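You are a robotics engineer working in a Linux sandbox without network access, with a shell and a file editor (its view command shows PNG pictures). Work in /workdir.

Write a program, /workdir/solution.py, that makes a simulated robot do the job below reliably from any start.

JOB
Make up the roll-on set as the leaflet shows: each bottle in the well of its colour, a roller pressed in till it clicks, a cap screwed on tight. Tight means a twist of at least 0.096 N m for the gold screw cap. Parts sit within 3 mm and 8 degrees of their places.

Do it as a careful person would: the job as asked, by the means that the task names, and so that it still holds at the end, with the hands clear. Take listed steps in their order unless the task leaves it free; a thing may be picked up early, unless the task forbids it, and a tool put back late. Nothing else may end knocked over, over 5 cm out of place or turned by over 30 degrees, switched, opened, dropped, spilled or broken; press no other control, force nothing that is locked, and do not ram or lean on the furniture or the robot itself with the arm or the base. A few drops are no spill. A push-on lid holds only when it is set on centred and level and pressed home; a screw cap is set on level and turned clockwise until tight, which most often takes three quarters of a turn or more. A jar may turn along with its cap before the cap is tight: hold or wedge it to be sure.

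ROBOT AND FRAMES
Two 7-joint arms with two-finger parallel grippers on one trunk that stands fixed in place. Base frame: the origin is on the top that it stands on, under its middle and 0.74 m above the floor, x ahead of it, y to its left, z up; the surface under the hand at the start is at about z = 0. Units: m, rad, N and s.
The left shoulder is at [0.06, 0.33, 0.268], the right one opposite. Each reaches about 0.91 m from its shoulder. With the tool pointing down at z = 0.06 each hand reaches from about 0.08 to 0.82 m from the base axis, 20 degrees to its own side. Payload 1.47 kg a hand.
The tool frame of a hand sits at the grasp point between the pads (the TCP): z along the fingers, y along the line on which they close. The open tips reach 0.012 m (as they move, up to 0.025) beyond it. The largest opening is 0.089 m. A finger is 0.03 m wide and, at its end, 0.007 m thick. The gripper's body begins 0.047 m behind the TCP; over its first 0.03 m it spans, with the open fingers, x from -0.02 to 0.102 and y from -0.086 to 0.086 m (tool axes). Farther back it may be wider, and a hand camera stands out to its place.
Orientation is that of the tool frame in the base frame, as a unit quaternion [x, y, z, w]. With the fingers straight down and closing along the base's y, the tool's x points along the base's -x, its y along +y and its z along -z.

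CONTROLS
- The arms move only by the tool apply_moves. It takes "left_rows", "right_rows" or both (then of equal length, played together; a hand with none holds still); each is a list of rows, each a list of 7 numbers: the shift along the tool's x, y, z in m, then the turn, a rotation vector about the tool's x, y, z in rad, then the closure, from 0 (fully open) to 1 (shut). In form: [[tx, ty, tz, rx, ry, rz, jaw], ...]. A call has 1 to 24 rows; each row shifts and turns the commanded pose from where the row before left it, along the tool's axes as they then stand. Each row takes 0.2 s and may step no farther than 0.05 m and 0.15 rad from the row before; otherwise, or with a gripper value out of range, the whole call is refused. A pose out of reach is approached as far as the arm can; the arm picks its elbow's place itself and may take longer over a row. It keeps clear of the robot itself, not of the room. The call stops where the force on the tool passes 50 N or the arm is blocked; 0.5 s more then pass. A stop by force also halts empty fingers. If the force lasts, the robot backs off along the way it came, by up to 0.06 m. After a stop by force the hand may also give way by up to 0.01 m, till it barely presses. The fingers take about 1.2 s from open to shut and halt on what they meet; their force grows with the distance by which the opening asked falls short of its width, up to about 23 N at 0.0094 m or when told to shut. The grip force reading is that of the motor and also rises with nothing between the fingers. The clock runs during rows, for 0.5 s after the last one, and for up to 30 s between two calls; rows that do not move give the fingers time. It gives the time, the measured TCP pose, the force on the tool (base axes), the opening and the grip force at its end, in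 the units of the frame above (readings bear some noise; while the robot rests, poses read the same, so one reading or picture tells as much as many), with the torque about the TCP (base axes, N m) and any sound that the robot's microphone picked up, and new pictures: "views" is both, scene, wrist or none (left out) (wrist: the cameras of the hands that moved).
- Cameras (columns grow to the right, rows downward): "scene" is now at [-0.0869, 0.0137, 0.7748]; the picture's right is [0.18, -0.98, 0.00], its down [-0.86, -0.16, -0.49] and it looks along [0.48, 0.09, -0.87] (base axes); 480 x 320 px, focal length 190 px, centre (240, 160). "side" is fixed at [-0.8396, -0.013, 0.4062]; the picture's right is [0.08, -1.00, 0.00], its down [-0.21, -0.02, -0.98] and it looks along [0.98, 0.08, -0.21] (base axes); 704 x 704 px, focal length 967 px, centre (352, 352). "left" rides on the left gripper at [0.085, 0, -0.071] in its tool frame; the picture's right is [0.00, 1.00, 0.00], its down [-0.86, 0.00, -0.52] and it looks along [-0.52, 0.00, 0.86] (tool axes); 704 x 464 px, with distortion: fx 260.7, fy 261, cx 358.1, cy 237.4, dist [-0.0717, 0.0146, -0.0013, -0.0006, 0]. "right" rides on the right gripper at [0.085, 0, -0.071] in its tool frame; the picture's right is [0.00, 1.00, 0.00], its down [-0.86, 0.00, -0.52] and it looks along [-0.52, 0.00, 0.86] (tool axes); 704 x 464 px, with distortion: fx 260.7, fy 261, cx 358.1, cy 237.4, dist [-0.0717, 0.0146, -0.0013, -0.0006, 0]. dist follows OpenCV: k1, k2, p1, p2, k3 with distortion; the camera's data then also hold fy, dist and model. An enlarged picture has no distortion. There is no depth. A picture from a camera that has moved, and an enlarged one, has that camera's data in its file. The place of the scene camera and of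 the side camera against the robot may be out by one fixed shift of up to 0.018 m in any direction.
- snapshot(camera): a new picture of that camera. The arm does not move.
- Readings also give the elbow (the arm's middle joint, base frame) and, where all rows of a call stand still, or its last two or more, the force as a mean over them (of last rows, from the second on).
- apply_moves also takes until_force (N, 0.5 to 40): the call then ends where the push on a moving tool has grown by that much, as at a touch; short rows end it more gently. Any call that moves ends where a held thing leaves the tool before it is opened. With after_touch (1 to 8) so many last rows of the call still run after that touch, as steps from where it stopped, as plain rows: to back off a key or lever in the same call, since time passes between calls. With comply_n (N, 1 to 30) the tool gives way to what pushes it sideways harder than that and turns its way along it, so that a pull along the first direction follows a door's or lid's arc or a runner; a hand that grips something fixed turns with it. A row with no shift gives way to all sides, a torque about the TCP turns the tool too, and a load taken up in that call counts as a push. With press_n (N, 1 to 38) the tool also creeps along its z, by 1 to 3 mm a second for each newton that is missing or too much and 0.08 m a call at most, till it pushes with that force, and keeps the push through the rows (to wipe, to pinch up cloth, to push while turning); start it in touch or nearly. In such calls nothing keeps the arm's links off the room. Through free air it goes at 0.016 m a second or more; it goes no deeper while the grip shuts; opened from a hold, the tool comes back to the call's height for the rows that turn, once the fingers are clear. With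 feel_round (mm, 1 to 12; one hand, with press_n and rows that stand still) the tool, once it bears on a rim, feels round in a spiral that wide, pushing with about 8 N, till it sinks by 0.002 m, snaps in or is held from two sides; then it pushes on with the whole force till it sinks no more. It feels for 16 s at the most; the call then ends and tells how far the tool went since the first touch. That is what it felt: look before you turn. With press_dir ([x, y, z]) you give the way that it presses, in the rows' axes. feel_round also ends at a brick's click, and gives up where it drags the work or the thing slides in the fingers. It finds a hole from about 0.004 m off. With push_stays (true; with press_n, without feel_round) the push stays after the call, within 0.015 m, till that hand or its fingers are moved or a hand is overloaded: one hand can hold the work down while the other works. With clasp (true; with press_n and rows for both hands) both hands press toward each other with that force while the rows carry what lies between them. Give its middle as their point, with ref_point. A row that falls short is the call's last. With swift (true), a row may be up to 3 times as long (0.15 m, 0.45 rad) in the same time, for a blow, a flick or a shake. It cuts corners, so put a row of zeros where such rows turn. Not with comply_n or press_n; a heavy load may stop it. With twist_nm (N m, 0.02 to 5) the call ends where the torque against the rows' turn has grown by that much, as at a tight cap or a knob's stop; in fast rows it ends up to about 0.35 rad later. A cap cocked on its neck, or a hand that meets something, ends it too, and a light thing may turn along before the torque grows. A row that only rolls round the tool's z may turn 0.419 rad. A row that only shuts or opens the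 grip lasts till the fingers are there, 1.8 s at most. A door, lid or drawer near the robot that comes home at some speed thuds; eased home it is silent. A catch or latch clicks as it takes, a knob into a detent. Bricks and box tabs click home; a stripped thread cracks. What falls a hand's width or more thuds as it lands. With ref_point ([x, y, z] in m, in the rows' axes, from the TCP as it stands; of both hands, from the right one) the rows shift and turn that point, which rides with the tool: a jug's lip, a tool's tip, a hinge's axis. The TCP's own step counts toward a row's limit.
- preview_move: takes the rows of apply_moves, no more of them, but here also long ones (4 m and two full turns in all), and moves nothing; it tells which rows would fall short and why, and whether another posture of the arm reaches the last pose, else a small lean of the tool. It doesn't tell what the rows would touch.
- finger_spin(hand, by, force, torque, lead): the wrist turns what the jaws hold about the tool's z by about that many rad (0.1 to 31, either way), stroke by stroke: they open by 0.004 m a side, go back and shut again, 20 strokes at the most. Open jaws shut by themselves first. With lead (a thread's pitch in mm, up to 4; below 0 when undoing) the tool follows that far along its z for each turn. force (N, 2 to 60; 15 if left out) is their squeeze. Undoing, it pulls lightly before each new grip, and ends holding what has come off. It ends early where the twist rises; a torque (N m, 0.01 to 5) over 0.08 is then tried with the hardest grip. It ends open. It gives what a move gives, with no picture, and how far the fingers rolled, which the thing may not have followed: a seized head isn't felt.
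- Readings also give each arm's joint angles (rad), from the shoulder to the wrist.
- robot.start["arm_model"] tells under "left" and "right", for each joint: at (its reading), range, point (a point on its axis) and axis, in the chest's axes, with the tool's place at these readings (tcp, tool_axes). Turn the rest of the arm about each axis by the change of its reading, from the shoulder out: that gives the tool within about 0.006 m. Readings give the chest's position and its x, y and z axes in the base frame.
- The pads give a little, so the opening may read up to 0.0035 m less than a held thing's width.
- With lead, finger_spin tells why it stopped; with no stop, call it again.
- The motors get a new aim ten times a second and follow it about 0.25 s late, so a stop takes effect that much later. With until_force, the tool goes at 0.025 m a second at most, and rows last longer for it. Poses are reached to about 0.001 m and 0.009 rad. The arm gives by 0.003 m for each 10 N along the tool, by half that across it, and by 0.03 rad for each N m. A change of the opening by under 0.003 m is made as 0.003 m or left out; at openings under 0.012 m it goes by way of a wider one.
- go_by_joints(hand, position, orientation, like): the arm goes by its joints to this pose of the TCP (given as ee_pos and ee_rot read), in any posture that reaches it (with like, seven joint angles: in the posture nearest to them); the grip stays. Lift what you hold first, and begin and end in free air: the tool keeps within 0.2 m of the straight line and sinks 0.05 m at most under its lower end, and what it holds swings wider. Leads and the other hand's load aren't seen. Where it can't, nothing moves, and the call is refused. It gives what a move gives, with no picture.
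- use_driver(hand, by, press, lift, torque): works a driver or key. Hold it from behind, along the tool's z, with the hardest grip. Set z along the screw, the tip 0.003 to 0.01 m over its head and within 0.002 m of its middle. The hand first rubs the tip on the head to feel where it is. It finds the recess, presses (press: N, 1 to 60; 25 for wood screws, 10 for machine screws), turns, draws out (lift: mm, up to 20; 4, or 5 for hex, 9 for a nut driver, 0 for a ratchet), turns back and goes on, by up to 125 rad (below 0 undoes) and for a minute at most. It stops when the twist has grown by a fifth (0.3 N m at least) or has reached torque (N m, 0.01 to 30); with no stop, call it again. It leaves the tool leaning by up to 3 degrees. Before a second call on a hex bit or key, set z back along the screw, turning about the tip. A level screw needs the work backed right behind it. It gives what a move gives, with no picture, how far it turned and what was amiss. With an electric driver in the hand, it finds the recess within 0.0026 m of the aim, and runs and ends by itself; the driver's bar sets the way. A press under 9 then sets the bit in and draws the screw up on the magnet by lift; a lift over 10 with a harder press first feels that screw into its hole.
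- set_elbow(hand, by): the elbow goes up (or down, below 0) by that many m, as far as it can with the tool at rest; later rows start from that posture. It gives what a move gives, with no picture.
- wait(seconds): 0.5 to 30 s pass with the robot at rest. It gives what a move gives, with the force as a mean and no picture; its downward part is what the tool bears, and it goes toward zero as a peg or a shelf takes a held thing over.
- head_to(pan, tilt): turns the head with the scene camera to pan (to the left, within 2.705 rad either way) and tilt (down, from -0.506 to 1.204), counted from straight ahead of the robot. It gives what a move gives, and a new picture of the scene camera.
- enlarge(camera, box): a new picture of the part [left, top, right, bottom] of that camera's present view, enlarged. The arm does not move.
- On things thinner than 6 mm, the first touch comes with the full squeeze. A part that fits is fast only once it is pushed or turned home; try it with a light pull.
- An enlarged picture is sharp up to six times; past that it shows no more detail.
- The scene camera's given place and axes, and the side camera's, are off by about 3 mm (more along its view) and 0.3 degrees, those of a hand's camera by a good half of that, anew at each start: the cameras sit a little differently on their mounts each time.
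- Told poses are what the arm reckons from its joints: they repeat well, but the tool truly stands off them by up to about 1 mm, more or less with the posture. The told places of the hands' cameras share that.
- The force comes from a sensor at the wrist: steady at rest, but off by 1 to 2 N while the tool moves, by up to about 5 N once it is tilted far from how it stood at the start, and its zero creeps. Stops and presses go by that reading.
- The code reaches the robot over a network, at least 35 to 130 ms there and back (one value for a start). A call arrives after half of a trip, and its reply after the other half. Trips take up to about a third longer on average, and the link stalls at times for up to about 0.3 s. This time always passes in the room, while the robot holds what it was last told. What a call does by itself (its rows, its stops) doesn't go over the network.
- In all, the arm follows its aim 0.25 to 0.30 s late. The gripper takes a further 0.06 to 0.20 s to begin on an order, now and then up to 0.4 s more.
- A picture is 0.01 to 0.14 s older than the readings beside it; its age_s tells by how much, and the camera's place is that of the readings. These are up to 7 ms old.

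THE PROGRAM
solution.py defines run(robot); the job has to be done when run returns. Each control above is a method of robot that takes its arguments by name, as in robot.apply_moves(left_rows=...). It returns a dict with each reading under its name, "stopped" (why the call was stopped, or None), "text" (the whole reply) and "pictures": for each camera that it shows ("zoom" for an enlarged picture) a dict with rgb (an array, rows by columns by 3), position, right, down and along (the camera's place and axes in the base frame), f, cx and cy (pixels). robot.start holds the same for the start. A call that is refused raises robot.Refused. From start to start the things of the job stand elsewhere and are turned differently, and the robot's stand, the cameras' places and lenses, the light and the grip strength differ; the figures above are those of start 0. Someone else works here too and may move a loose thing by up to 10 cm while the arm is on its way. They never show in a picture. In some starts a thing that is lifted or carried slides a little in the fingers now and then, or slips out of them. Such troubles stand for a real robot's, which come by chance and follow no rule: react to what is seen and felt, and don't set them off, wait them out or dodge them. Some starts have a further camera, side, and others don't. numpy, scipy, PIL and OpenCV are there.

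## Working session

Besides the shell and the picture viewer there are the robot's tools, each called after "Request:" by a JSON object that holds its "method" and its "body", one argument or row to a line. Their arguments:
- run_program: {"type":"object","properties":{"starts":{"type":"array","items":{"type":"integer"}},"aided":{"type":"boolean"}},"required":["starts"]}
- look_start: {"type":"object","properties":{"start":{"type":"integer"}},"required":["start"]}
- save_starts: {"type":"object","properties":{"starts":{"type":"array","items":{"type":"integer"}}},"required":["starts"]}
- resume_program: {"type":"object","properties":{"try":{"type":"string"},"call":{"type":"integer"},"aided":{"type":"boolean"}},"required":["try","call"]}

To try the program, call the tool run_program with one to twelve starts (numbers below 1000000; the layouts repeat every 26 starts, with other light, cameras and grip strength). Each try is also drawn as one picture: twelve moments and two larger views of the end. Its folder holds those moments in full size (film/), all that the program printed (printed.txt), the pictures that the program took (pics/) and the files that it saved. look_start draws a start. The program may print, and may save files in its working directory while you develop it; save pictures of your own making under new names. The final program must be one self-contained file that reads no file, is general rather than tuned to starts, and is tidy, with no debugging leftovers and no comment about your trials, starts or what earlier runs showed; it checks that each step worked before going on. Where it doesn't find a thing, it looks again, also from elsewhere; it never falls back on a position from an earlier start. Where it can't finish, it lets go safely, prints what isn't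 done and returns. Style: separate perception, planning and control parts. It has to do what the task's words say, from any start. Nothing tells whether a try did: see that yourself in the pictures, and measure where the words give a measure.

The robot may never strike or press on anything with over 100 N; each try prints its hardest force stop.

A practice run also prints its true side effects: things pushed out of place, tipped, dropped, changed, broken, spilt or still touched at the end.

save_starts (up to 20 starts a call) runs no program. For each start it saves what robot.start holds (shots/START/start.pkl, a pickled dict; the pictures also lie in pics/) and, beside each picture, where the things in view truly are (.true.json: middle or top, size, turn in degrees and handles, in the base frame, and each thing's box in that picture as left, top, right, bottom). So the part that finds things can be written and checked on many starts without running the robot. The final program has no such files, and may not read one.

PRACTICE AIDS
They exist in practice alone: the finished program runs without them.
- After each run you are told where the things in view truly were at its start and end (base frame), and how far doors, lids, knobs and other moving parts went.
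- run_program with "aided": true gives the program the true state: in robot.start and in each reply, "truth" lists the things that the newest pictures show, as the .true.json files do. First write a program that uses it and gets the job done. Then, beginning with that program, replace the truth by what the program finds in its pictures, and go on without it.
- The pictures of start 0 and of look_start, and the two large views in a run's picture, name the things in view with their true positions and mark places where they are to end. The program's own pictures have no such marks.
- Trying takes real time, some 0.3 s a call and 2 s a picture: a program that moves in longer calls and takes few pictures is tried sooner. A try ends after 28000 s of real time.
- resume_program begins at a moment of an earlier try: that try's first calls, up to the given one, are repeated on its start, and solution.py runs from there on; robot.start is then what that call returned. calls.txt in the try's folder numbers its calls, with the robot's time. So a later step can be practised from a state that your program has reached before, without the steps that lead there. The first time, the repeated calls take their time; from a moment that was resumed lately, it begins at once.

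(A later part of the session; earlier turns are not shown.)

```bash
cd /workdir; cat dev/src/30_view.py dev/src/32_find.py dev/src/36_scene.py
```

```text
# ======================================================================================
# PERCEPTION
# ======================================================================================

# A pixel has a colour where all of its margins are positive. After white balance, warm is
# log(red / green), yellow is log(green / blue), and light is log(green / the picture's usual green).
COLOUR_MARGINS = {
    "red": lambda warm, yellow, light: (warm - 0.58, 0.55 * warm - yellow + 0.05, yellow + 0.25, light + warm + 0.6),
    "green": lambda warm, yellow, light: (-warm - 0.22, yellow - 0.05, light + 1.4),
    "blue": lambda warm, yellow, light: (-yellow - 0.3, -warm + 0.02, light - yellow + 0.9),
    "purple": lambda warm, yellow, light: (-yellow - 0.25, warm - 0.1, light - yellow + 0.9),
    "gold": lambda warm, yellow, light: (yellow - 1.3 * warm - 0.2, warm + 0.12, light + 0.2 + yellow),
    "pale": lambda warm, yellow, light: (0.105 - warm, warm + 0.12, 0.19 - np.abs(yellow), light + 0.2),
    "black": lambda warm, yellow, light: (-0.35 - light - 1.5 * warm,),
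}
# Shaded and slanted faces take on the wood's hue. They count where they join a patch of the plain colour.
FAINT_MARGINS = {
    "red": lambda warm, yellow, light: (warm - 0.45 * yellow - 0.27, warm - 0.25, yellow + 0.25),
    "green": lambda warm, yellow, light: (0.4 * yellow - 0.08 - warm, 0.03 - warm, yellow - 0.03),
    "blue": lambda warm, yellow, light: (-yellow - 0.06, 0.25 - warm),
    "purple": lambda warm, yellow, light: (warm - yellow - 0.2, 0.05 - yellow, 0.1 - yellow - 0.4 * warm, warm),
    "pale": lambda warm, yellow, light: (0.35 - warm - yellow, 0.09 - warm + 0.4 * yellow, yellow + 0.1, light + 0.55),
}


@dataclass
class Camera:
    """What is known of a hand's camera: the colour of white in it, and how far it sits off its told place."""
    white: np.ndarray = field(default_factory=lambda: np.array([189.0, 170.0, 148.0]))
    offset: np.ndarray = field(default_factory=lambda: np.zeros(3))


class View:
    """A picture without lens distortion, with the place it was taken from.

    An outline is lost where one of the `screens` is before it or one of the like-coloured `backdrops` is behind it.
    """

    def __init__(self, picture, camera):
        self.f, self.middle = picture["f"], np.array([picture["cx"], picture["cy"]]) - 0.5
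        self.rgb = np.ascontiguousarray(picture["rgb"])
        if picture.get("dist") is not None:
            told, plain = (np.array([[self.f, 0, self.middle[0]], [0, fy, self.middle[1]], [0, 0, 1]])
                           for fy in (picture["fy"], self.f))
            self.rgb = cv2.undistort(self.rgb, told, np.array(picture["dist"], float), None, plain)
        axes = Rotation.from_matrix(np.column_stack([picture["right"], picture["down"], picture["along"]]))
        self.tool = pose(picture["position"], axes.as_matrix()) @ inverse(CAMERA_MOUNT)
        self.pose = self.tool @ shifted(CAMERA_MOUNT, camera.offset)
        self.white, self.size = camera.white, np.array(self.rgb.shape[1::-1])
        self.masks, self.screens, self.backdrops = {}, [], []

    @property
    def eye(self):
        return self.pose[:3, 3]

    def project(self, points):
        local = to_local(self.pose, points)
        return self.middle + self.f * local[..., :2] / np.maximum(local[..., 2:], 0.01)

    def pixel_size(self, point):
        return max(to_local(self.pose, point)[2], 0.01) / self.f

    def on_level(self, pixels, height):
        """Where the rays through these pixels meet a level plane."""
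        rays = (np.asarray(pixels, float) - self.middle) / self.f @ self.pose[:3, :2].T + self.pose[:3, 2]
        return self.eye + rays * (height - self.eye[2]) / np.minimum(rays[..., 2:], -1e-3)

    def shows(self, pixels, border=0):
        return ((pixels >= border) & (pixels <= self.size - 1 - border)).all(-1)

    def unscreened(self, points):
        rays = np.linspace(0, 0.08, 30)[:, None, None] * unit(self.eye - points)
        clear = np.ones(len(points), bool)
        for bodies, along in ((self.screens, points + rays), (self.backdrops, points - rays)):
            for body in bodies:
                clear &= body.distance(along).min(0) > -0.2 * MM
        return clear

    def logs(self):
        """The logarithms of the smoothed, white-balanced picture."""
        smooth = cv2.GaussianBlur(self.rgb.astype(np.float32), (0, 0), 1.0 if self.f > 400 else 0.6)
        return np.log(smooth / self.white.astype(np.float32) + 0.012)

    def mask(self, colour):
        """The patches of a colour, with their holes filled."""
        if colour not in self.masks:
            red, green, blue = cv2.split(self.logs())
            wood = (red - green)[::4, ::4] > 0.12
            usual = np.median(green[::4, ::4][wood]) if wood.mean() > 0.05 else -0.8
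            hues = red - green, green - blue, green - usual
            mask = (np.min(COLOUR_MARGINS[colour](*hues), axis=0) > 0).astype(np.uint8)
            if colour in FAINT_MARGINS and self.f > 400:
                _, labels = cv2.connectedComponents(mask | (np.min(FAINT_MARGINS[colour](*hues), axis=0) > 0))
                plain = np.bincount(labels.ravel(), mask.ravel()) > 0.3 * np.bincount(labels.ravel())
                mask |= plain[labels]
            if self.f > 400:
                mask = cv2.morphologyEx(cv2.medianBlur(mask, 3), cv2.MORPH_CLOSE, np.ones((3, 3)))
            patches = cv2.findContours(mask, cv2.RETR_EXTERNAL, cv2.CHAIN_APPROX_SIMPLE)[0]
            filled = [patch for patch in patches if colour != "pale" or cv2.contourArea(patch) < 0.1 * mask.size]
            self.masks[colour] = cv2.drawContours(mask, filled, -1, 255, cv2.FILLED) | mask * 255
        return self.masks[colour]

    def covered(self, bodies, margin=0):
        """The pixels that these bodies cover, widened by a margin in pixels."""
        mask = np.zeros(self.rgb.shape[:2], np.uint8)
        for body in bodies:
            for piece in body.solid.pieces:
                points = to_world(body.pose, piece)
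                if to_local(self.pose, points)[:, 2].max() > 0.01:
                    cv2.fillConvexPoly(mask, cv2.convexHull(self.project(points).round().astype(np.int32)), 1)
        return cv2.dilate(mask, np.ones((2 * margin + 1,) * 2)) > 0


def sample(image, pixels):
    return cv2.remap(image, pixels.astype(np.float32), None, cv2.INTER_LINEAR, borderMode=cv2.BORDER_REPLICATE)


def outline(view, solid, at, count=70):
    """Points on a solid's outline in a view, with their pixels and outward normals."""
    polygons = []
    for piece in solid.pieces:
        points = to_world(at, piece)
        pixels = view.project(points)
        ring = cv2.convexHull(pixels.astype(np.float32), returnPoints=False)[:, 0]
        ring = np.append(ring, ring[0])
        edges = np.diff(pixels[ring], axis=0)
        lengths = np.maximum(norm(edges), 1e-9)
        polygons.append((points[ring], pixels[ring[:-1]], edges[:, ::-1] * (1, -1) / lengths[:, None], lengths))
    spacing = max(polygon[3].sum() for polygon in polygons) / count
    found = []
    for i, (corners, _, normals, lengths) in enumerate(polygons):
        ends = np.cumsum(lengths)
        along = np.arange(spacing / 2, ends[-1], spacing)
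        edge = np.searchsorted(ends, along)
        points = corners[edge + 1] + ((ends[edge] - along) / lengths[edge])[:, None] * (corners[edge] - corners[edge + 1])
        pixels, outside = view.project(points), np.ones(len(points), bool)
        for _, starts, others, _ in polygons[:i] + polygons[i + 1:]:
            outside &= (pixels @ others.T - (starts * others).sum(1)).max(1) > 0.1 * spacing
        found.append((points[outside], pixels[outside], normals[edge[outside]]))
    return [np.vstack(column) for column in zip(*found)]


def nearest_edges(mask, pixels, normals, reach):
    """Along each normal, how far out the mask ends, and how cleanly; `reach` is in pixels."""
    steps, width = 10, 3
    spacing = max(reach / steps, 0.8)
    offsets = (np.arange(-steps - width, steps + width) + 0.5) * spacing
    profiles = sample(mask, pixels[:, None] + offsets[:, None] * normals[:, None]) / 255
    sums = np.hstack([np.zeros((len(pixels), 1)), np.cumsum(profiles, axis=1)])
    inside, outside = sums[:, width:-width] - sums[:, :-2 * width], sums[:, 2 * width:] - sums[:, width:-width]
    places = np.arange(-steps, steps + 1)
    best = np.argmax((inside - outside) * np.exp(-0.5 * (places / steps) ** 2), axis=1)
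    inside, outside = (side[np.arange(len(pixels)), best] for side in (inside, outside))
    return (places[best] + inside + outside - width) * spacing, np.maximum(inside - outside, 0) / width


@dataclass
class Fit:
    """A fitted pose, and in each view the share of its visible outline that lies on edges of the mask."""
    pose: np.ndarray
    shares: list

    @property
    def share(self):
        return float(np.mean(self.shares))


def fit(sightings, guess, spread, reaches, axes=np.eye(3)):
    """Move a pose until outlines match the masks.

    Each sighting is (view, colour, solid). `spread` is how far the pose may be from the guess, as
    three shifts and three turns along `axes`; `reaches` is how far each round looks for edges.
    Each view may be off sideways as a whole, the more the farther away it is, and its mask may be a
    little too wide or too narrow.
    """
    at, slips, slack = guess, np.zeros((len(sightings), 3)), []
    for view, _, _ in sightings:
        sideways = 0.15 * MM + 0.003 * abs(norm(view.eye - guess[:3, 3]) - 0.12)
        slack += [sideways, sideways, view.pixel_size(guess[:3, 3])]
    stiffness = np.r_[spread, slack] ** -2.0
    for reach in reaches:
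        strain = np.r_[(at[:3, 3] - guess[:3, 3]) @ axes, guess[:3, :3] @ rotation_between(guess, at) @ axes, slips.ravel()]
        matrix, pull, shares = np.diag(stiffness), -stiffness * strain, []
        for i, (view, colour, solid) in enumerate(sightings):
            size = view.pixel_size(at[:3, 3])
            points, pixels, normals = outline(view, solid, at)
            pixels = pixels + (slips[i, :2] + slips[i, 2] * normals) / size
            misses, clarity = nearest_edges(view.mask(colour), pixels, normals, reach / size)
            misses = misses * size
            tolerance = max(0.35 * reach, 0.8 * size)
            seen = view.shows(pixels, 2) & view.unscreened(points)
            weights = seen * clarity ** 2 / (1 + (misses / tolerance) ** 2) ** 2
            matches = seen * (clarity > 0.5) * np.exp(-0.5 * (misses / (1.5 * tolerance)) ** 2)
            shares.append(matches.sum() / max(seen.sum(), (0.3 if view.screens else 0.8) * len(seen)))
            across = np.column_stack([normals, -(normals * (pixels - view.middle)).sum(1) / view.f]) @ view.pose[:3, :3].T
            slopes = np.zeros((len(points), len(stiffness)))
            slopes[:, :6] = np.hstack([across @ axes, np.cross(points - at[:3, 3], across) @ axes])
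            slopes[:, 6 + 3 * i:9 + 3 * i] = np.column_stack([normals, np.ones(len(normals))])
            weights = weights * 12 / len(points) / (0.1 * reach + 0.3 * size) ** 2
            matrix += slopes.T * weights @ slopes
            pull += slopes.T * weights @ misses
        step = np.linalg.solve(matrix, pull)
        at = pose(at[:3, 3] + axes @ step[:3], turn(axes @ step[3:6], 1) @ at[:3, :3])
        slips += step[6:].reshape(-1, 3)
    return Fit(at, shares)


def spread(shift, turning):
    """How far a pose may move: three shifts in mm and three turns in degrees."""
    return np.r_[np.broadcast_to(shift, 3) * MM, np.broadcast_to(turning, 3) * DEG]


ROUGH = np.array([12, 10, 7, 5, 3]) * MM
FINE = np.array([5, 3, 2, 1.5, 1.2, 1.2]) * MM


def patches(view, colour, hidden=None):
    """The pixels of each patch of a colour."""
    mask = view.mask(colour) if hidden is None else view.mask(colour) * ~hidden
    _, labels, stats, _ = cv2.connectedComponentsWithStats(mask)
    return [np.argwhere(labels == label)[:, ::-1] for label in np.flatnonzero(stats[1:, cv2.CC_STAT_AREA] > 20) + 1]


def facing_area(view, point, pixels):
    """The area, square to the line of sight at a point, that so many pixels cover."""
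    local = to_local(view.pose, point)
    return pixels * (local[2] / view.f) ** 2 * local[2] / norm(local)


def well_frame(offset):
    return Solid(WELL_FRAME.corners + (offset, 0, 0))


def find_stand(view):
    """The board's pose and each colour's offset along it, from the row of four coloured well frames."""
    spots = []
    for colour in OIL_COLOURS:
        found = [(view.on_level(patch.mean(0), STAND_TOP), len(patch)) for patch in patches(view, colour)]
        sized = [(facing_area(view, point, area), point) for point, area in found]
        sized = sorted((pair for pair in sized if 0.0006 < pair[0] < 0.003), key=lambda pair: -pair[0])
        spots.append([point for _, point in sized[:5]])
    best, least = None, 0.006
    for row in itertools.product(*spots):
        row = np.array(row)
        middle = row.mean(0)
        along = np.linalg.svd(row - middle)[2][0]
        along = along if np.cross(Z, along) @ middle < 0 else -along
        offsets = WELL_OFFSETS[np.argsort(np.argsort(row @ along))]
        miss = norm(middle + np.outer(offsets, along) - row).max()
        if miss < least:
            best, least = (pose(middle * (1, 1, 0), frame(Z, along)), dict(zip(OIL_COLOURS, offsets))), miss
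    return best


def refine_stand(views, board, wells, close=False):
    """The board's pose from its well frames; a close view also tells how its height and level stand to the arm."""
    sightings = [(view, colour, well_frame(offset)) for view in views for colour, offset in wells.items()]
    freedom = spread((10, 10, 1.5), (0.25, 0.25, 5)) if close else spread((30, 30, 0.01), (0.01, 0.01, 10))
    found = fit(sightings, shifted(board, STAND_TOP * Z), freedom, np.r_[ROUGH, FINE[:5 if close else 2]])
    return Fit(found.pose @ pose(-STAND_TOP * Z), found.shares)


def white_of(view, board):
    """The colour of the stand's white marble in a view."""
    rim = [(u, v, STAND_TOP) for u in np.linspace(-0.13, 0.13, 60) for v in (-0.033, -0.029, 0.029, 0.033)]
    pixels = view.project(to_world(board, rim))
    colours = sample(view.rgb, pixels[view.shows(pixels)][None])[0].astype(float)
    return np.median(colours[colours.sum(1) >= np.median(colours.sum(1))], axis=0)


def find_leaflet(views, board):
    """The leaflet, from where its pale sheet ends against the wood behind the board."""
    foot = np.array([(x, 0, 0) for x in np.linspace(-0.2, 0.2, 21)])
    sides = np.array([(x, -0.57 * z, z) for x in (-0.21, 0.21) for z in np.linspace(0.01, 0.08, 6)])
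    inward = np.vstack([np.tile((0, -0.004, 0.007), (len(foot), 1)), -0.008 * np.sign(sides[:, :1]) * X])
    edge = np.vstack([foot, sides])
    grid = np.array(list(itertools.product(np.arange(-0.2, 0.2, 0.008), np.arange(-0.3, -0.07, 0.006), [0])))
    best, most = None, 0
    for yaw in np.arange(-20, 21, 2) * DEG:
        scores = np.zeros(len(grid))
        for view, side in itertools.product(views, (1, -1)):
            pixels = view.project(to_world(board, grid[:, None] + (edge + side * inward) @ turn(Z, yaw).T))
            scores += side * (sample(view.mask("pale"), pixels) * view.shows(pixels)).mean(1)
        if scores.max() > most:
            best, most = board @ pose(grid[scores.argmax()], turn(Z, yaw)), scores.max()
    if best is None:
        return None
    found = fit([(view, "pale", LEAFLET_FOOT) for view in views], best, spread((30, 30, 0.01), (0.01, 0.01, 10)), np.r_[ROUGH, FINE[:2]])
    return Body("leaflet", LEAFLET, found.pose) if max(found.shares) > 0.15 else None


def camera_offset(view, opening):
    """How far the camera sits from its told place, judged by where it shows the fingertips."""
    found = fit([(view, "black", fingers(opening))], view.tool, spread(10, 0.01), np.r_[ROUGH[2:], FINE], view.tool[:3, :3])
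    return -to_local(view.tool, found.pose[:3, 3]), found.share


class Scene:
    """What is known of the table: the furniture, the loose parts and how many parts are fitted in each well."""

    def __init__(self, arms, head_pan):
        self.usual_pan = self.pan = head_pan
        self.mast = Body("mast", MAST, pose(rotation=turn(Z, head_pan)))
        self.robot_bodies = [self.mast] + [arm.foot for arm in arms]
        self.board, self.wells = None, {}
        self.leaflet = Body("unseen things", UNSEEN, np.eye(4))
        self.loose = []
        self.stacks = dict.fromkeys(OIL_COLOURS, 0)

    def turn_mast(self, pan):
        self.pan, self.mast.pose = pan, pose(rotation=turn(Z, pan))

    def furniture(self):
        if self.board is None:
            return [self.leaflet, *self.robot_bodies]
        return [Body(name, solid, self.board) for name, solid in FURNITURE.items()] + [self.leaflet, *self.robot_bodies]

    def fitted(self):
        return [Part(colour, self.well(oil) @ pose(height * Z)) for oil, count in self.stacks.items()
                for colour, height in ((oil, 0), ("pale", ROLLER_HOME), ("gold", CAP_HOME))[:count]]

    def bodies(self, but=None):
        return self.furniture() + self.fitted() + [part for part in self.loose if part is not but]

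    def known(self):
        """The bodies that stay put and whose colours could be taken for those of a loose part."""
        frames = [Body("well frame", well_frame(offset), shifted(self.board, STAND_TOP * Z)) for offset in self.wells.values()]
        return frames + [self.leaflet, *self.robot_bodies, *self.fitted()]

    def backdrops(self, colour):
        """The large bodies against which a part of this colour does not stand out."""
        return [self.leaflet, Body("stand", FURNITURE["stand"], self.board)] if colour == "pale" else []

    def well(self, colour):
        """The pose of a bottle that stands in the well of a colour."""
        return self.board @ pose((self.wells[colour], 0, WELL_FLOOR + BOTTLES.length / 2))
```

```bash
cd /workdir; cat dev/src/34_parts.py; cat dev/log.py dev/full.py dev/e16.py dev/ev.sh dev/t37.py
```

```text
GOOD_SHARE = 0.6


def spots(view, colour, board, known):
    """The pixel of each patch on the table that could be a part of this colour and is none of the known bodies."""
    kind, found = KIND_OF_COLOUR[colour], []
    marble = [Body("stand", FURNITURE["stand"], board)] if kind is ROLLERS else []
    hidden = view.covered(known + marble, margin=2)
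    if kind is not BOTTLES:
        hidden |= cv2.dilate(np.max([view.mask(oil) for oil in OIL_COLOURS], axis=0), np.ones((5, 5))) > 0
    for patch in patches(view, colour, hidden):
        middle = patch.mean(0)
        point = view.on_level(middle, 0.02)
        size = facing_area(view, point, len(patch)) / (kind.widths[2] * kind.length)
        if FURNITURE["table"].distance(to_local(board, point[None]))[0] > 0.021 or not 0.25 < size < 4:
            continue
        if kind is BOTTLES or size < 1.6:
            found.append(middle)
        else:
            along = (patch - middle) @ np.linalg.eigh(np.cov(patch.T))[1][:, 1]
            found += [patch[side * along > 0].mean(0) for side in (-1, 1)]
    return found


def resting_height(kind, rotation):
    return -(kind.solid.corners @ rotation[2]).min()


def resting_rotations(kind):
    """Ways in which a part can stand or lie, spaced closely enough for a fit to reach those between."""
    for tilt in kind.rests:
        if abs(np.sin(tilt)) > 0.1:
            yaws = np.arange(0, 180 if kind is CAPS else 360, 45)
        else:
            yaws = (0,) if kind.round else (0, 30, 60)
        yield from (turn(Z, yaw * DEG) @ turn(Y, tilt) for yaw in yaws)


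def loose_spread(kind, shift, turning):
    """The spread of a pose along the part's own axes; a round part need not turn about its axis."""
    return spread(shift, (turning, turning, 0.01 if kind.round else turning))


def look_alikes(kind, at):
    """Poses whose outline may pass for that of the given one."""
    level = frame(at[:3, 2], X + 0.1 * Z if abs(at[2, 2]) > 0.9 else Z)[:, 1]
    yield from (pose(at[:3, 3], turn(level, angle * DEG) @ at[:3, :3]) for angle in (-25, 25))
    if kind is BOTTLES:
        yield at @ pose(rotation=turn(Z, 45 * DEG))
        yield at @ pose((0, 0, -0.011), turn(X, np.pi))
    if kind is ROLLERS:
        yield at @ pose((0, 0, -0.004), turn(X, np.pi))


def improved(kind, sightings, found):
    """The best fit among a given one and those that start from its look-alikes."""
    for _ in range(3):
        others = [fit(sightings, at, loose_spread(kind, 8, 20), np.r_[ROUGH[2:4], FINE], at[:3, :3])
                  for at in look_alikes(kind, found.pose)]
        best = max(others, key=lambda other: other.share)
        if best.share < found.share + 0.015:
            break
        found = best
    return found


def identify(colour, view, pixel, views, board):
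    """The part that makes a patch at a pixel of one view, and how well it fits the views that show its place."""
    kind, place = KIND_OF_COLOUR[colour], view.on_level(pixel, 0.02)
    views = [other for other in views if other.shows(other.project(place), 0.02 / other.pixel_size(place))]
    sightings = [(other, colour, kind.shell) for other in views]
    if not sightings:
        return None, 0
    fits, levels = [], [BOARD_TOP / 2]
    if FURNITURE["stand"].distance(to_local(board, view.on_level([pixel], STAND_TOP + 0.01)))[0] < 0.015:
        levels += [WELL_FLOOR, STAND_TOP]
    for level, rotation in itertools.product(levels, resting_rotations(kind)):
        guess = pose(view.on_level(pixel, resting_height(kind, rotation) + level), rotation)
        fits.append(fit(sightings, guess, spread((20, 20, 6), (15, 15, 40)), ROUGH))
    fits = [fit(sightings, rough.pose, loose_spread(kind, 6, 20), FINE, rough.pose[:3, :3])
            for rough in sorted(fits, key=lambda rough: -rough.share)[:4]]
    best = max(fits, key=lambda found: found.share)
    best = improved(kind, sightings, best) if best.share > 0.35 else best
    if best.share < GOOD_SHARE and max(best.shares) < GOOD_SHARE + 0.15:
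        return None, 0
    return right_way_round(at_rest(Part(colour, best.pose), sightings, best.share, board), views), best.share


def at_rest(part, sightings, share, board):
    """The part laid flat on the surface under it, if the views agree with that; else as it is."""
    kind, tilt = part.kind, angle_between(part.axis, Z)
    rest = min(kind.rests, key=lambda rest: abs(rest - tilt))
    standing = abs(np.sin(rest)) < 0.1
    axis = np.cos(rest) * Z + np.sin(rest) * unit(part.axis * (1, 1, 0))
    rotation = frame(axis, part.pose[:3, 0] if standing else Z)
    under = to_local(board, part.centre * (1, 1, 0))[None]
    level = max(solid.high[2] for name, solid in FURNITURE.items() if name == "table" or solid.distance(under)[0] < 1e-6)
    height = level + resting_height(kind, rotation)
    racked = kind is ROLLERS and rest == 0 and level == RACK_TOP
    if racked:
        height = level - FLANGE_UNDERSIDE
    if abs(rest - tilt) > (15 if standing else 7) * DEG or abs(height - part.centre[2]) > 6 * MM:
        return part
    found = fit(sightings, pose((*part.centre[:2], height), rotation), flat_spread(3), FINE)
    return Part(part.colour, found.pose, flat=True) if racked or found.share > share - (0.12 if standing else 0.05) else part


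def flat_spread(shift):
    return spread((shift, shift, 0.3), (0.3, 0.3, 10))


def right_way_round(part, views, doubt=0.0):
    """Caps and standing rollers have much the same outline from both ends: turn them as their ends show."""
    evidence = mouth_evidence if part.kind is CAPS else ball_evidence if part.kind is ROLLERS else None
    if evidence and sum(evidence(view, part.pose) for view in views) < -doubt:
        return Part(part.colour, part.pose @ pose(rotation=turn(X, np.pi)), part.flat)
    return part


def end_rings(view, at, height, radii):
    """Pixels of rings on the end of a part that faces the camera, and how squarely its top faces it."""
    toward = unit(to_local(at, view.eye))[2]
    rings = [[r * heading(a) + np.sign(toward) * height * Z for a in np.arange(40) * 9 * DEG] for r in radii]
    return view.project(to_world(at, rings)), toward


def ball_evidence(view, roller):
    """How much a view speaks for a standing roller's glinting ball being where its pose has it (below 0: against)."""
    pixels, toward = end_rings(view, roller, 11 * MM, np.array([0.8, 1.8, 2.8]) * MM)
    if abs(roller[2, 2]) < 0.9 or not view.shows(pixels).all() or (sample(view.mask("pale"), pixels) > 0).mean() < 0.7:
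        return 0.0
    contrast = np.ptp(np.percentile(sample(view.logs(), pixels).mean(-1), (20, 80)))
    return toward * abs(toward) * np.clip(np.log(contrast / 0.15 + 1e-3), -1, 1)


def mouth_evidence(view, cap):
    """How much a view speaks for the cap's open end being where its pose has it (below 0: against)."""
    pixels, toward = end_rings(view, cap, CAP.high[2], (8 * MM, 11 * MM))
    if not view.shows(pixels).all() or (sample(view.mask("gold"), pixels[1:]) > 0).mean() < 0.7:
        return 0.0
    inner, rim = sample(view.logs(), pixels)
    contrast = np.percentile(norm(inner - rim), 60)
    return -toward * abs(toward) * np.clip(np.log(contrast / 0.45 + 1e-3), -1, 1)


def refit(part, view):
    """The part as a close view shows it, or None if it is not where it was."""
    freedom = flat_spread(3) if part.flat else spread((2.5, 2.5, 2), 4)
    found = fit([(view, part.colour, part.kind.shell)], part.pose, freedom, FINE)
    if found.share < GOOD_SHARE or norm(found.pose[:3, 3] - part.centre) > 5 * MM:
        return None
    return Part(part.colour, found.pose, part.flat)


def fit_held(part, tool, views, freedom):
    """A part that a tool holds, as far as the views show it. It may have swung, or slid down or toward the fingertips."""
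    sightings = [(view, part.colour, part.kind.shell) for view in views]
    down, along = tool[:3, 1] * tool[2, 1] - Z, tool[:3, 2]
    small = [slide * down for slide in np.array([0, 4, 8]) * MM]
    large = [slide * way for slide in np.arange(0.006, 0.4 * part.kind.length, 0.005) for way in (down, along)]
    for slides, most in ((small, 0.45), (large, GOOD_SHARE)):
        best = None
        for slide in slides:
            found = fit(sightings, shifted(part.pose, slide), freedom, np.r_[ROUGH[2:], FINE], tool[:3, :3])
            if min(found.shares) > most:
                best, most = Part(part.colour, found.pose), min(found.shares) + 0.06
        if best:
            return best
    return part


def clash(part, other):
    """Whether two findings cannot both be true: they share a place, or are bottles of one colour."""
    return other.distance(part.centre[None])[0] < 0.003 or part.kind is BOTTLES and part.colour == other.colour


def find_parts(colours, stations, board, known):
    """The parts of these colours; each station is a wide view and the enlarged views taken with it."""
    shares = {}
    for colour, (wide, _), _ in itertools.product(colours, stations, range(2)):
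        for pixel in spots(wide, colour, board, known + list(shares)):
            place = wide.on_level(pixel, 0.02)
            views = [min(zooms, key=lambda zoom: norm(zoom.project(place) - zoom.size / 2)) for _, zooms in stations if zooms]
            part, share = identify(colour, wide, pixel, views, board)
            rivals = [other for other in known + list(shares) if part and isinstance(other, Part) and clash(part, other)]
            if part and all(other.colour == colour and shares.get(other, 1) < share for other in rivals):
                shares = {other: its_share for other, its_share in shares.items() if other not in rivals} | {part: share}
    return list(shares)


import time, pickle
np.set_printoptions(precision=4,suppress=True,linewidth=200)
T0=time.time(); RR=[None]
def note(*a):
    R=RR[0]
    with open('events.txt','a') as f: print('#%d t%.0f r%.0f'%(R.n,R.last['time'],time.time()-T0),*a,file=f)
class Logged:
    """dev: counts calls and prints stops and sounds"""
    def __init__(self,robot,verbose=False): self.r=robot; RR[0]=self; self.start=robot.start; self.Refused=robot.Refused; self.n=0; self.quiet=False; self.verbose=verbose; self.last=robot.start; self.truth=robot.start.get('truth')
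    def __getattr__(self,name):
        f=getattr(self.r,name)
        def call(**k):
            try: rep=f(**k)
            except self.Refused as e:
                note('  refused',name,e)
                raise
            self.n+=1
            if 'time' in rep:
                self.last=rep; side=k.get('hand') or ('left' if 'left_rows' in k else 'right' if 'right_rows' in k else None)
                if side:
                    a={x:(np.round(v,3).tolist() if x in ('like','position') else np.round(np.sum(v,0)[:6],4).tolist()+[len(v),round(v[-1][6],2)] if 'rows' in x else v) for x,v in k.items() if x not in ('orientation','hand','press_dir')}
                    with open('trace.txt','a') as t: print(self.n,rep['time'],name,side,a,'->',rep[side+'_ee_pos'],rep[side+'_joint angles'],rep[side+'_ft_force'],rep[side+'_opening'],rep['stopped'] or '',file=t)
            if rep.get('truth'): self.truth=rep['truth']
            snd=[l for l in rep['text'].split('\n') if 'sound' in l.lower() or 'hear' in l.lower()]
            if (rep.get('stopped') or snd) and not self.quiet: note('  %s: %s %s'%(name,(rep.get('stopped') or '').replace('; the commanded pose now lies on the row\'s line, as far along as the tool got','').replace('the force on the tool changed by as much as was asked','FORCE'),snd or ''))
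            return rep
        return call
def things(R):
    t=R.truth; return t['things'] if isinstance(t,dict) else t
def true_near(R,p,word=''):
    T=[t for t in things(R) if word in t['name']]
    if not T: return None
    t=min(T,key=lambda t:norm(np.array(t['centre'])-p)); return (p-t['centre'])*1e3,t['tilt'],t['yaw']
def setup(robot):
    R=Logged(robot); hands={s:Hand(R,s) for s in OTHER}; A={s:h.arm for s,h in hands.items()}
    scene=Scene(A.values(),robot.start['head pan, tilt'][0]); P=Planner(A,scene); arms=Arms(R,hands,P); S=Surveyor(arms,P,scene); H=Handler(arms,P,scene,S)
    return R,hands,scene,P,arms,S,H
def bare_hand(robot,side):
    R=Logged(robot); h=Hand.__new__(Hand); h.robot,h.side=R,side; h.read(robot.start); h.aim=h.pose; h.asked_opening=0; h.load=None
    return R,h
def tail(R): return ' | '.join(l for l in R.last['text'].split('\n') if not l.startswith(('left','right','chest','head','time')))

def checkpoint(R,hands,scene,name):
    parts=lambda L:[(p.colour,p.pose,p.flat) for p in L]
    st=dict(start=R.start,mast=scene.mast.pose,board=scene.board,wells=scene.wells,leaflet=scene.leaflet.pose,loose=parts(scene.loose),stacks=dict(scene.stacks),n=R.n,
        hands={s:dict(white=h.camera.white,offset=h.camera.offset,aim=h.aim,asked=h.asked_opening,load=h.load and (h.load.colour,h.load.pose)) for s,h in hands.items()})
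    pickle.dump(st,open(f'ckpt_{name}.pkl','wb')); note('checkpoint',name,'call',R.n)
def restore(robot,path):
    st=pickle.load(open('/workdir/runs/'+path+'.pkl','rb'))
    class Shim:
        start=st['start']; Refused=robot.Refused
        def __getattr__(self,n): return getattr(robot,n)
    R,hands,scene,P,arms,S,H=setup(Shim()); R.n=st['n']
    M=st.get('mast',scene.mast.pose); scene.turn_mast(np.arctan2(M[1,0],M[0,0]))
    scene.board,scene.wells,scene.leaflet=st['board'],st['wells'],Body('leaflet',LEAFLET,st['leaflet'])
    scene.loose=[Part(*p) for p in st['loose']]; scene.stacks={c:L if isinstance(L,int) else len(L) for c,L in st['stacks'].items()}
    rep=robot.start if 'left_ee_pos' in robot.start else R.wait(seconds=0.5)
    for s,h in hands.items():
        d=st['hands'][s]; h.read(rep); h.camera.white,h.camera.offset,h.aim,h.asked_opening=d['white'],d['offset'],d['aim'],d['asked']; h.load=d['load'] and Part(*d['load']); h.load_width=h.opening
    return R,hands,scene,P,arms,S,H
def explain(P,hand,other,q):
    sp=P.space(hand.side,hand.spheres()); c,r=sp.occupied(q); oc,orr=P.space(other.side,other.spheres()).occupied(other.posture); out={}
    for b in P.scene.robot_bodies:
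        d=b.distance(c[2:])-r[2:]; out[b.name+'%.0f'%np.sign(b.centre[1])]=(round(d.min()*1e3),int(d.argmin()+2))
    d=norm(c[:,None]-oc)-r[:,None]-orr; out['other']=(round(d.min()*1e3),[int(i) for i in np.unravel_index(d.argmin(),d.shape)])
    return out
import traceback
RESUMES={}
MAX_REAL=3600; Job.MOST_SETBACKS=5
def instrument(R,job):
    global fit_held
    def truth_of(part):
        if not R.truth: return None
        word=part.kind.name if part.kind is not BOTTLES else part.colour+' roll'
        T=[t for t in things(R) if word in t['name']]
        return min(T,key=lambda t:norm(np.array(t['centre'])-part.centre)) if T else None
    plain=fit_held; HELD=[]
    def fh(part,tool,views,freedom):
        got=plain(part,tool,views,freedom); t=truth_of(part); A=tool[:3,:3]
        note('  held',part.name,len(views),'fit',got and ((got.centre-part.centre)@A*1e3).round(1),got and round(((got.axis-part.axis)@A)@np.cross(Y,part.axis@A)/DEG,1),
             'true',t and (((np.array(t['centre'])-part.centre)@A*1e3).round(1),t['tilt'],round(angle_between(part.axis,Z)/DEG)))
        HELD.append(dict(n=R.n,colour=part.colour,pose=part.pose,tool=tool,truth=t,views=len(views),openings={s:h.opening for s,h in job.hands.items()},poses={s:h.pose for s,h in job.hands.items()},cams={s:(h.camera.white,h.camera.offset) for s,h in job.hands.items()}))
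        pickle.dump(HELD,open('held.pkl','wb'))
        return got
    fit_held=fh
    def wrap(cls,name,before=None,after=None):
        f=getattr(cls,name)
        def g(*a,**k):
            if before: before(*a,**k)
            r=f(*a,**k)
            if after: after(r,*a,**k)
            return r
        setattr(cls,name,g)
    G={}
    def lined(goal,F,hand,colour,*a):
        G['goal']=goal; t=truth_of(Part(colour,job.scene.well(colour))) if hand.load.kind is not BOTTLES else None
        note('  lined',hand.side,'well-true',t and ((to_world(goal,hand.load.centre)-t['centre'])[:2]*1e3).round(1),'dz %.1f'%((to_world(goal,hand.load.centre)[2]-job.scene.well(colour)[2,3]-a[0])*1e3))
    wrap(Fitter,'line_up',after=lined)
    wrap(Hand,'press',after=lambda r,h,f,rows: note('   press',f,((h.pose[:3,3]-G['goal'][:3,3])@G['goal'][:3,:3]*(1e3,1e3,-1e3)).round(1),h.force,r))
    wrap(Hand,'spin',after=lambda r,h,*a: note('   spin',r,((h.pose[:3,3]-G['goal'][:3,3])*1e3).round(1)))
    wrap(Hand,'twist',after=lambda r,h,*a: note('   twist',r,h.moment))
    wrap(Handler,'approach',before=lambda H,hand,pk: note(' pick',pk.part.name,pk.side,pk.use,pk.part.centre.round(3),'tilt %.0f flat %d cost %.1f open %.0f pitch %.0f lean %.0f back %.2f'%(angle_between(pk.part.axis,Z)/DEG,pk.part.flat,pk.cost,pk.opening*1e3,angle_between(pk.hold[:3,2],-Z)/DEG,angle_between(pk.tool[:3,2],-Z)/DEG,pk.back),pk.shove.round(3) if pk.use in (PUSH,ROLL) else ''))
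    wrap(Handler,'confirmed',after=lambda r,H,hand,pk: r or note('  NOT AS THOUGHT','flipped' if any(p.colour==pk.part.colour for p in job.scene.loose) else 'gone'))
    wrap(Handler,'seize',after=lambda r,H,hand,pk: note('  taken' if r else '  MISSED',hand.opening))
    wrap(Arms,'turn_head',before=lambda A,pan: abs(pan-job.scene.pan)>0.03 and note('  HEAD',round(pan,2)))
    wrap(Handler,'lay_down',before=lambda H,hand: note(' lay down',hand.load.name))
    wrap(Surveyor,'survey',after=lambda r,S,colours,*a: note('surveyed',[(p.colour,p.centre.round(3).tolist(),round(angle_between(p.axis,Z)/DEG),int(p.flat)) for p in job.scene.loose if p.colour in colours]))
    def attempt(self,action,*arguments):
        if time.time()-T0>MAX_REAL: self.setbacks=99
        if action in self.steps: checkpoint(R,job.hands,job.scene,str(R.n)); note('STEP',action.__name__,*arguments)
        try: action(*arguments)
        except self.failures as trouble:
            self.setbacks+=1; print(f'#{R.n} Setback: {trouble}'); note('SETBACK',trouble,[f.name for f in traceback.extract_tb(trouble.__traceback__) if f.name not in 'g']); return False
        return True
    Job.attempt=attempt
def run(robot):
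    RESUME=next((p for t,p in RESUMES.items() if abs(t-robot.start['time'])<3),None)
    if RESUME:
        R,hands,scene,P,arms,S,H=restore(robot,RESUME); job=Job(R)
        job.hands,job.scene,job.arms,job.surveyor,job.handler=hands,scene,arms,S,H; F=job.fitter=Fitter(arms,P,scene,H); job.steps=F.seat_bottle,F.press_roller,F.screw_cap
        S.first_survey=lambda: None
    else:
        R=Logged(robot); job=Job(R)
    instrument(R,job)
    job.do(); job.finish(); note('END'); print('refusals',sum('refused' in l for l in open('events.txt'))); print('real %.0f s'%(time.time()-T0))


def run(robot):
    st=pickle.load(open('/workdir/runs/047_start75/ckpt_432.pkl','rb'))
    class Shim:
        start=st['start']; Refused=robot.Refused
        def __getattr__(self,n): return getattr(robot,n)
    R=Logged(Shim()); H={s:Hand(R,s) for s in OTHER}
    for h in H.values(): h.read(robot.start)
    h=H['left']; h.asked_opening=0
    def leaf(tag):
        rep=R.snapshot(camera='scene'); t=[t for t in things(R) if 'leaflet' in t['name']]
        print('leaflet',tag,t and (t[0]['centre'],t[0]['yaw']))
    def go(q,tag=''):
        t0=R.wait(seconds=0.5)['time']; a=h.posture; ok=h.go(np.array(q),None,0); dt=R.last['time']-t0
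        print('  ',tag,ok,'res %.2f'%(dt-0.8-1.135*np.abs(h.posture-a).max()),h.pose[:3,3],h.opening)
    a=h.posture.copy(); b=np.array([0.231,0.262,0.08,2.19,0.865,1.093,0.782])
    for s in np.linspace(0,1,7)[1:]: go(a+s*(b-a),'sixth')
    print(R.last['text']); leaf('sixths')
    for s in (0.5,0): go(a+s*(b-a),'half')
    leaf('halves')
    def up(q,dz): 
        for _ in range(4): q=h.arm.follow(q,shifted(h.arm.tool(q),dz/4*Z))
        return q
    for dz in (0.15,0.08,0.04,0.02):
        go(up(a,dz),'to a+%.2f'%dz); go(up(b,dz),'AB'); go(up(a,dz),'BA'); leaf(dz)
    go(a); go(b,'AB0'); leaf(0); go(a,'BA0'); leaf(0)
    h.slide(shifted(h.pose,-0.075*Z)); h.grip(0.039); h.slide(shifted(h.pose,0.075*Z)); go(a); go(b,'AB empty'); leaf(0); go(a,'BA empty'); h.grip(0); go(b,'AB shut'); leaf(0)
#!/bin/bash
# usage: ev.sh run_start  -> condensed events
grep -v "checkpoint\|press \|held \|lined\|snap\|taken\|twist True\|rose to the torque\|stopped in row.*FORCE" /workdir/runs/$1/events.txt | sed -E "s/surveyed.*/surveyed/; s/ 'attempt',//" | cut -c1-${2:-170}
from data import *
import re,ast
d='/workdir/runs/'+sys.argv[1]; lo,hi=int(sys.argv[2]),int(sys.argv[3]); thr=float(sys.argv[4])
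ck=sorted(glob.glob(d+'/ckpt_*.pkl'),key=lambda f:int(f.split('_')[-1][:-4])); st=pickle.load(open(ck[0],'rb'))
A={s:Arm(st['start']['arm_model'][s],np.array(st['start']['chest position'])) for s in OTHER}
L=Body('leaflet',LEAFLET,st['leaflet']); prev={}
for l in open(d+'/trace.txt'):
    w=l.split(); n=int(w[0]); s=w[3]; r=l.split('->')[1]; g=re.findall(r'\[[^\]]*\]',r); q=np.array(ast.literal_eval(g[1])); op=float(r.split(']')[3].split()[0])
    qs=np.linspace(prev.get(s,q),q,25); prev[s]=q
    if not lo<=n<=hi: continue
    T,links=A[s].forward(qs); H=hand_spheres(op,True); c=placed(T,H)
    dh=L.distance(c)-H[:,3]; dl=L.distance(links)-Arm.LINK_RADII
    if min(dh.min(),dl.min())<thr*MM: print(n,w[2],s,'hand %.1f'%(dh.min()*1e3),(H[dh.min(0).argmin()]*1e3).round(),'at',dh.min(1).argmin(),'links %.1f'%(dl.min()*1e3),dl.min(0).argmin())
```

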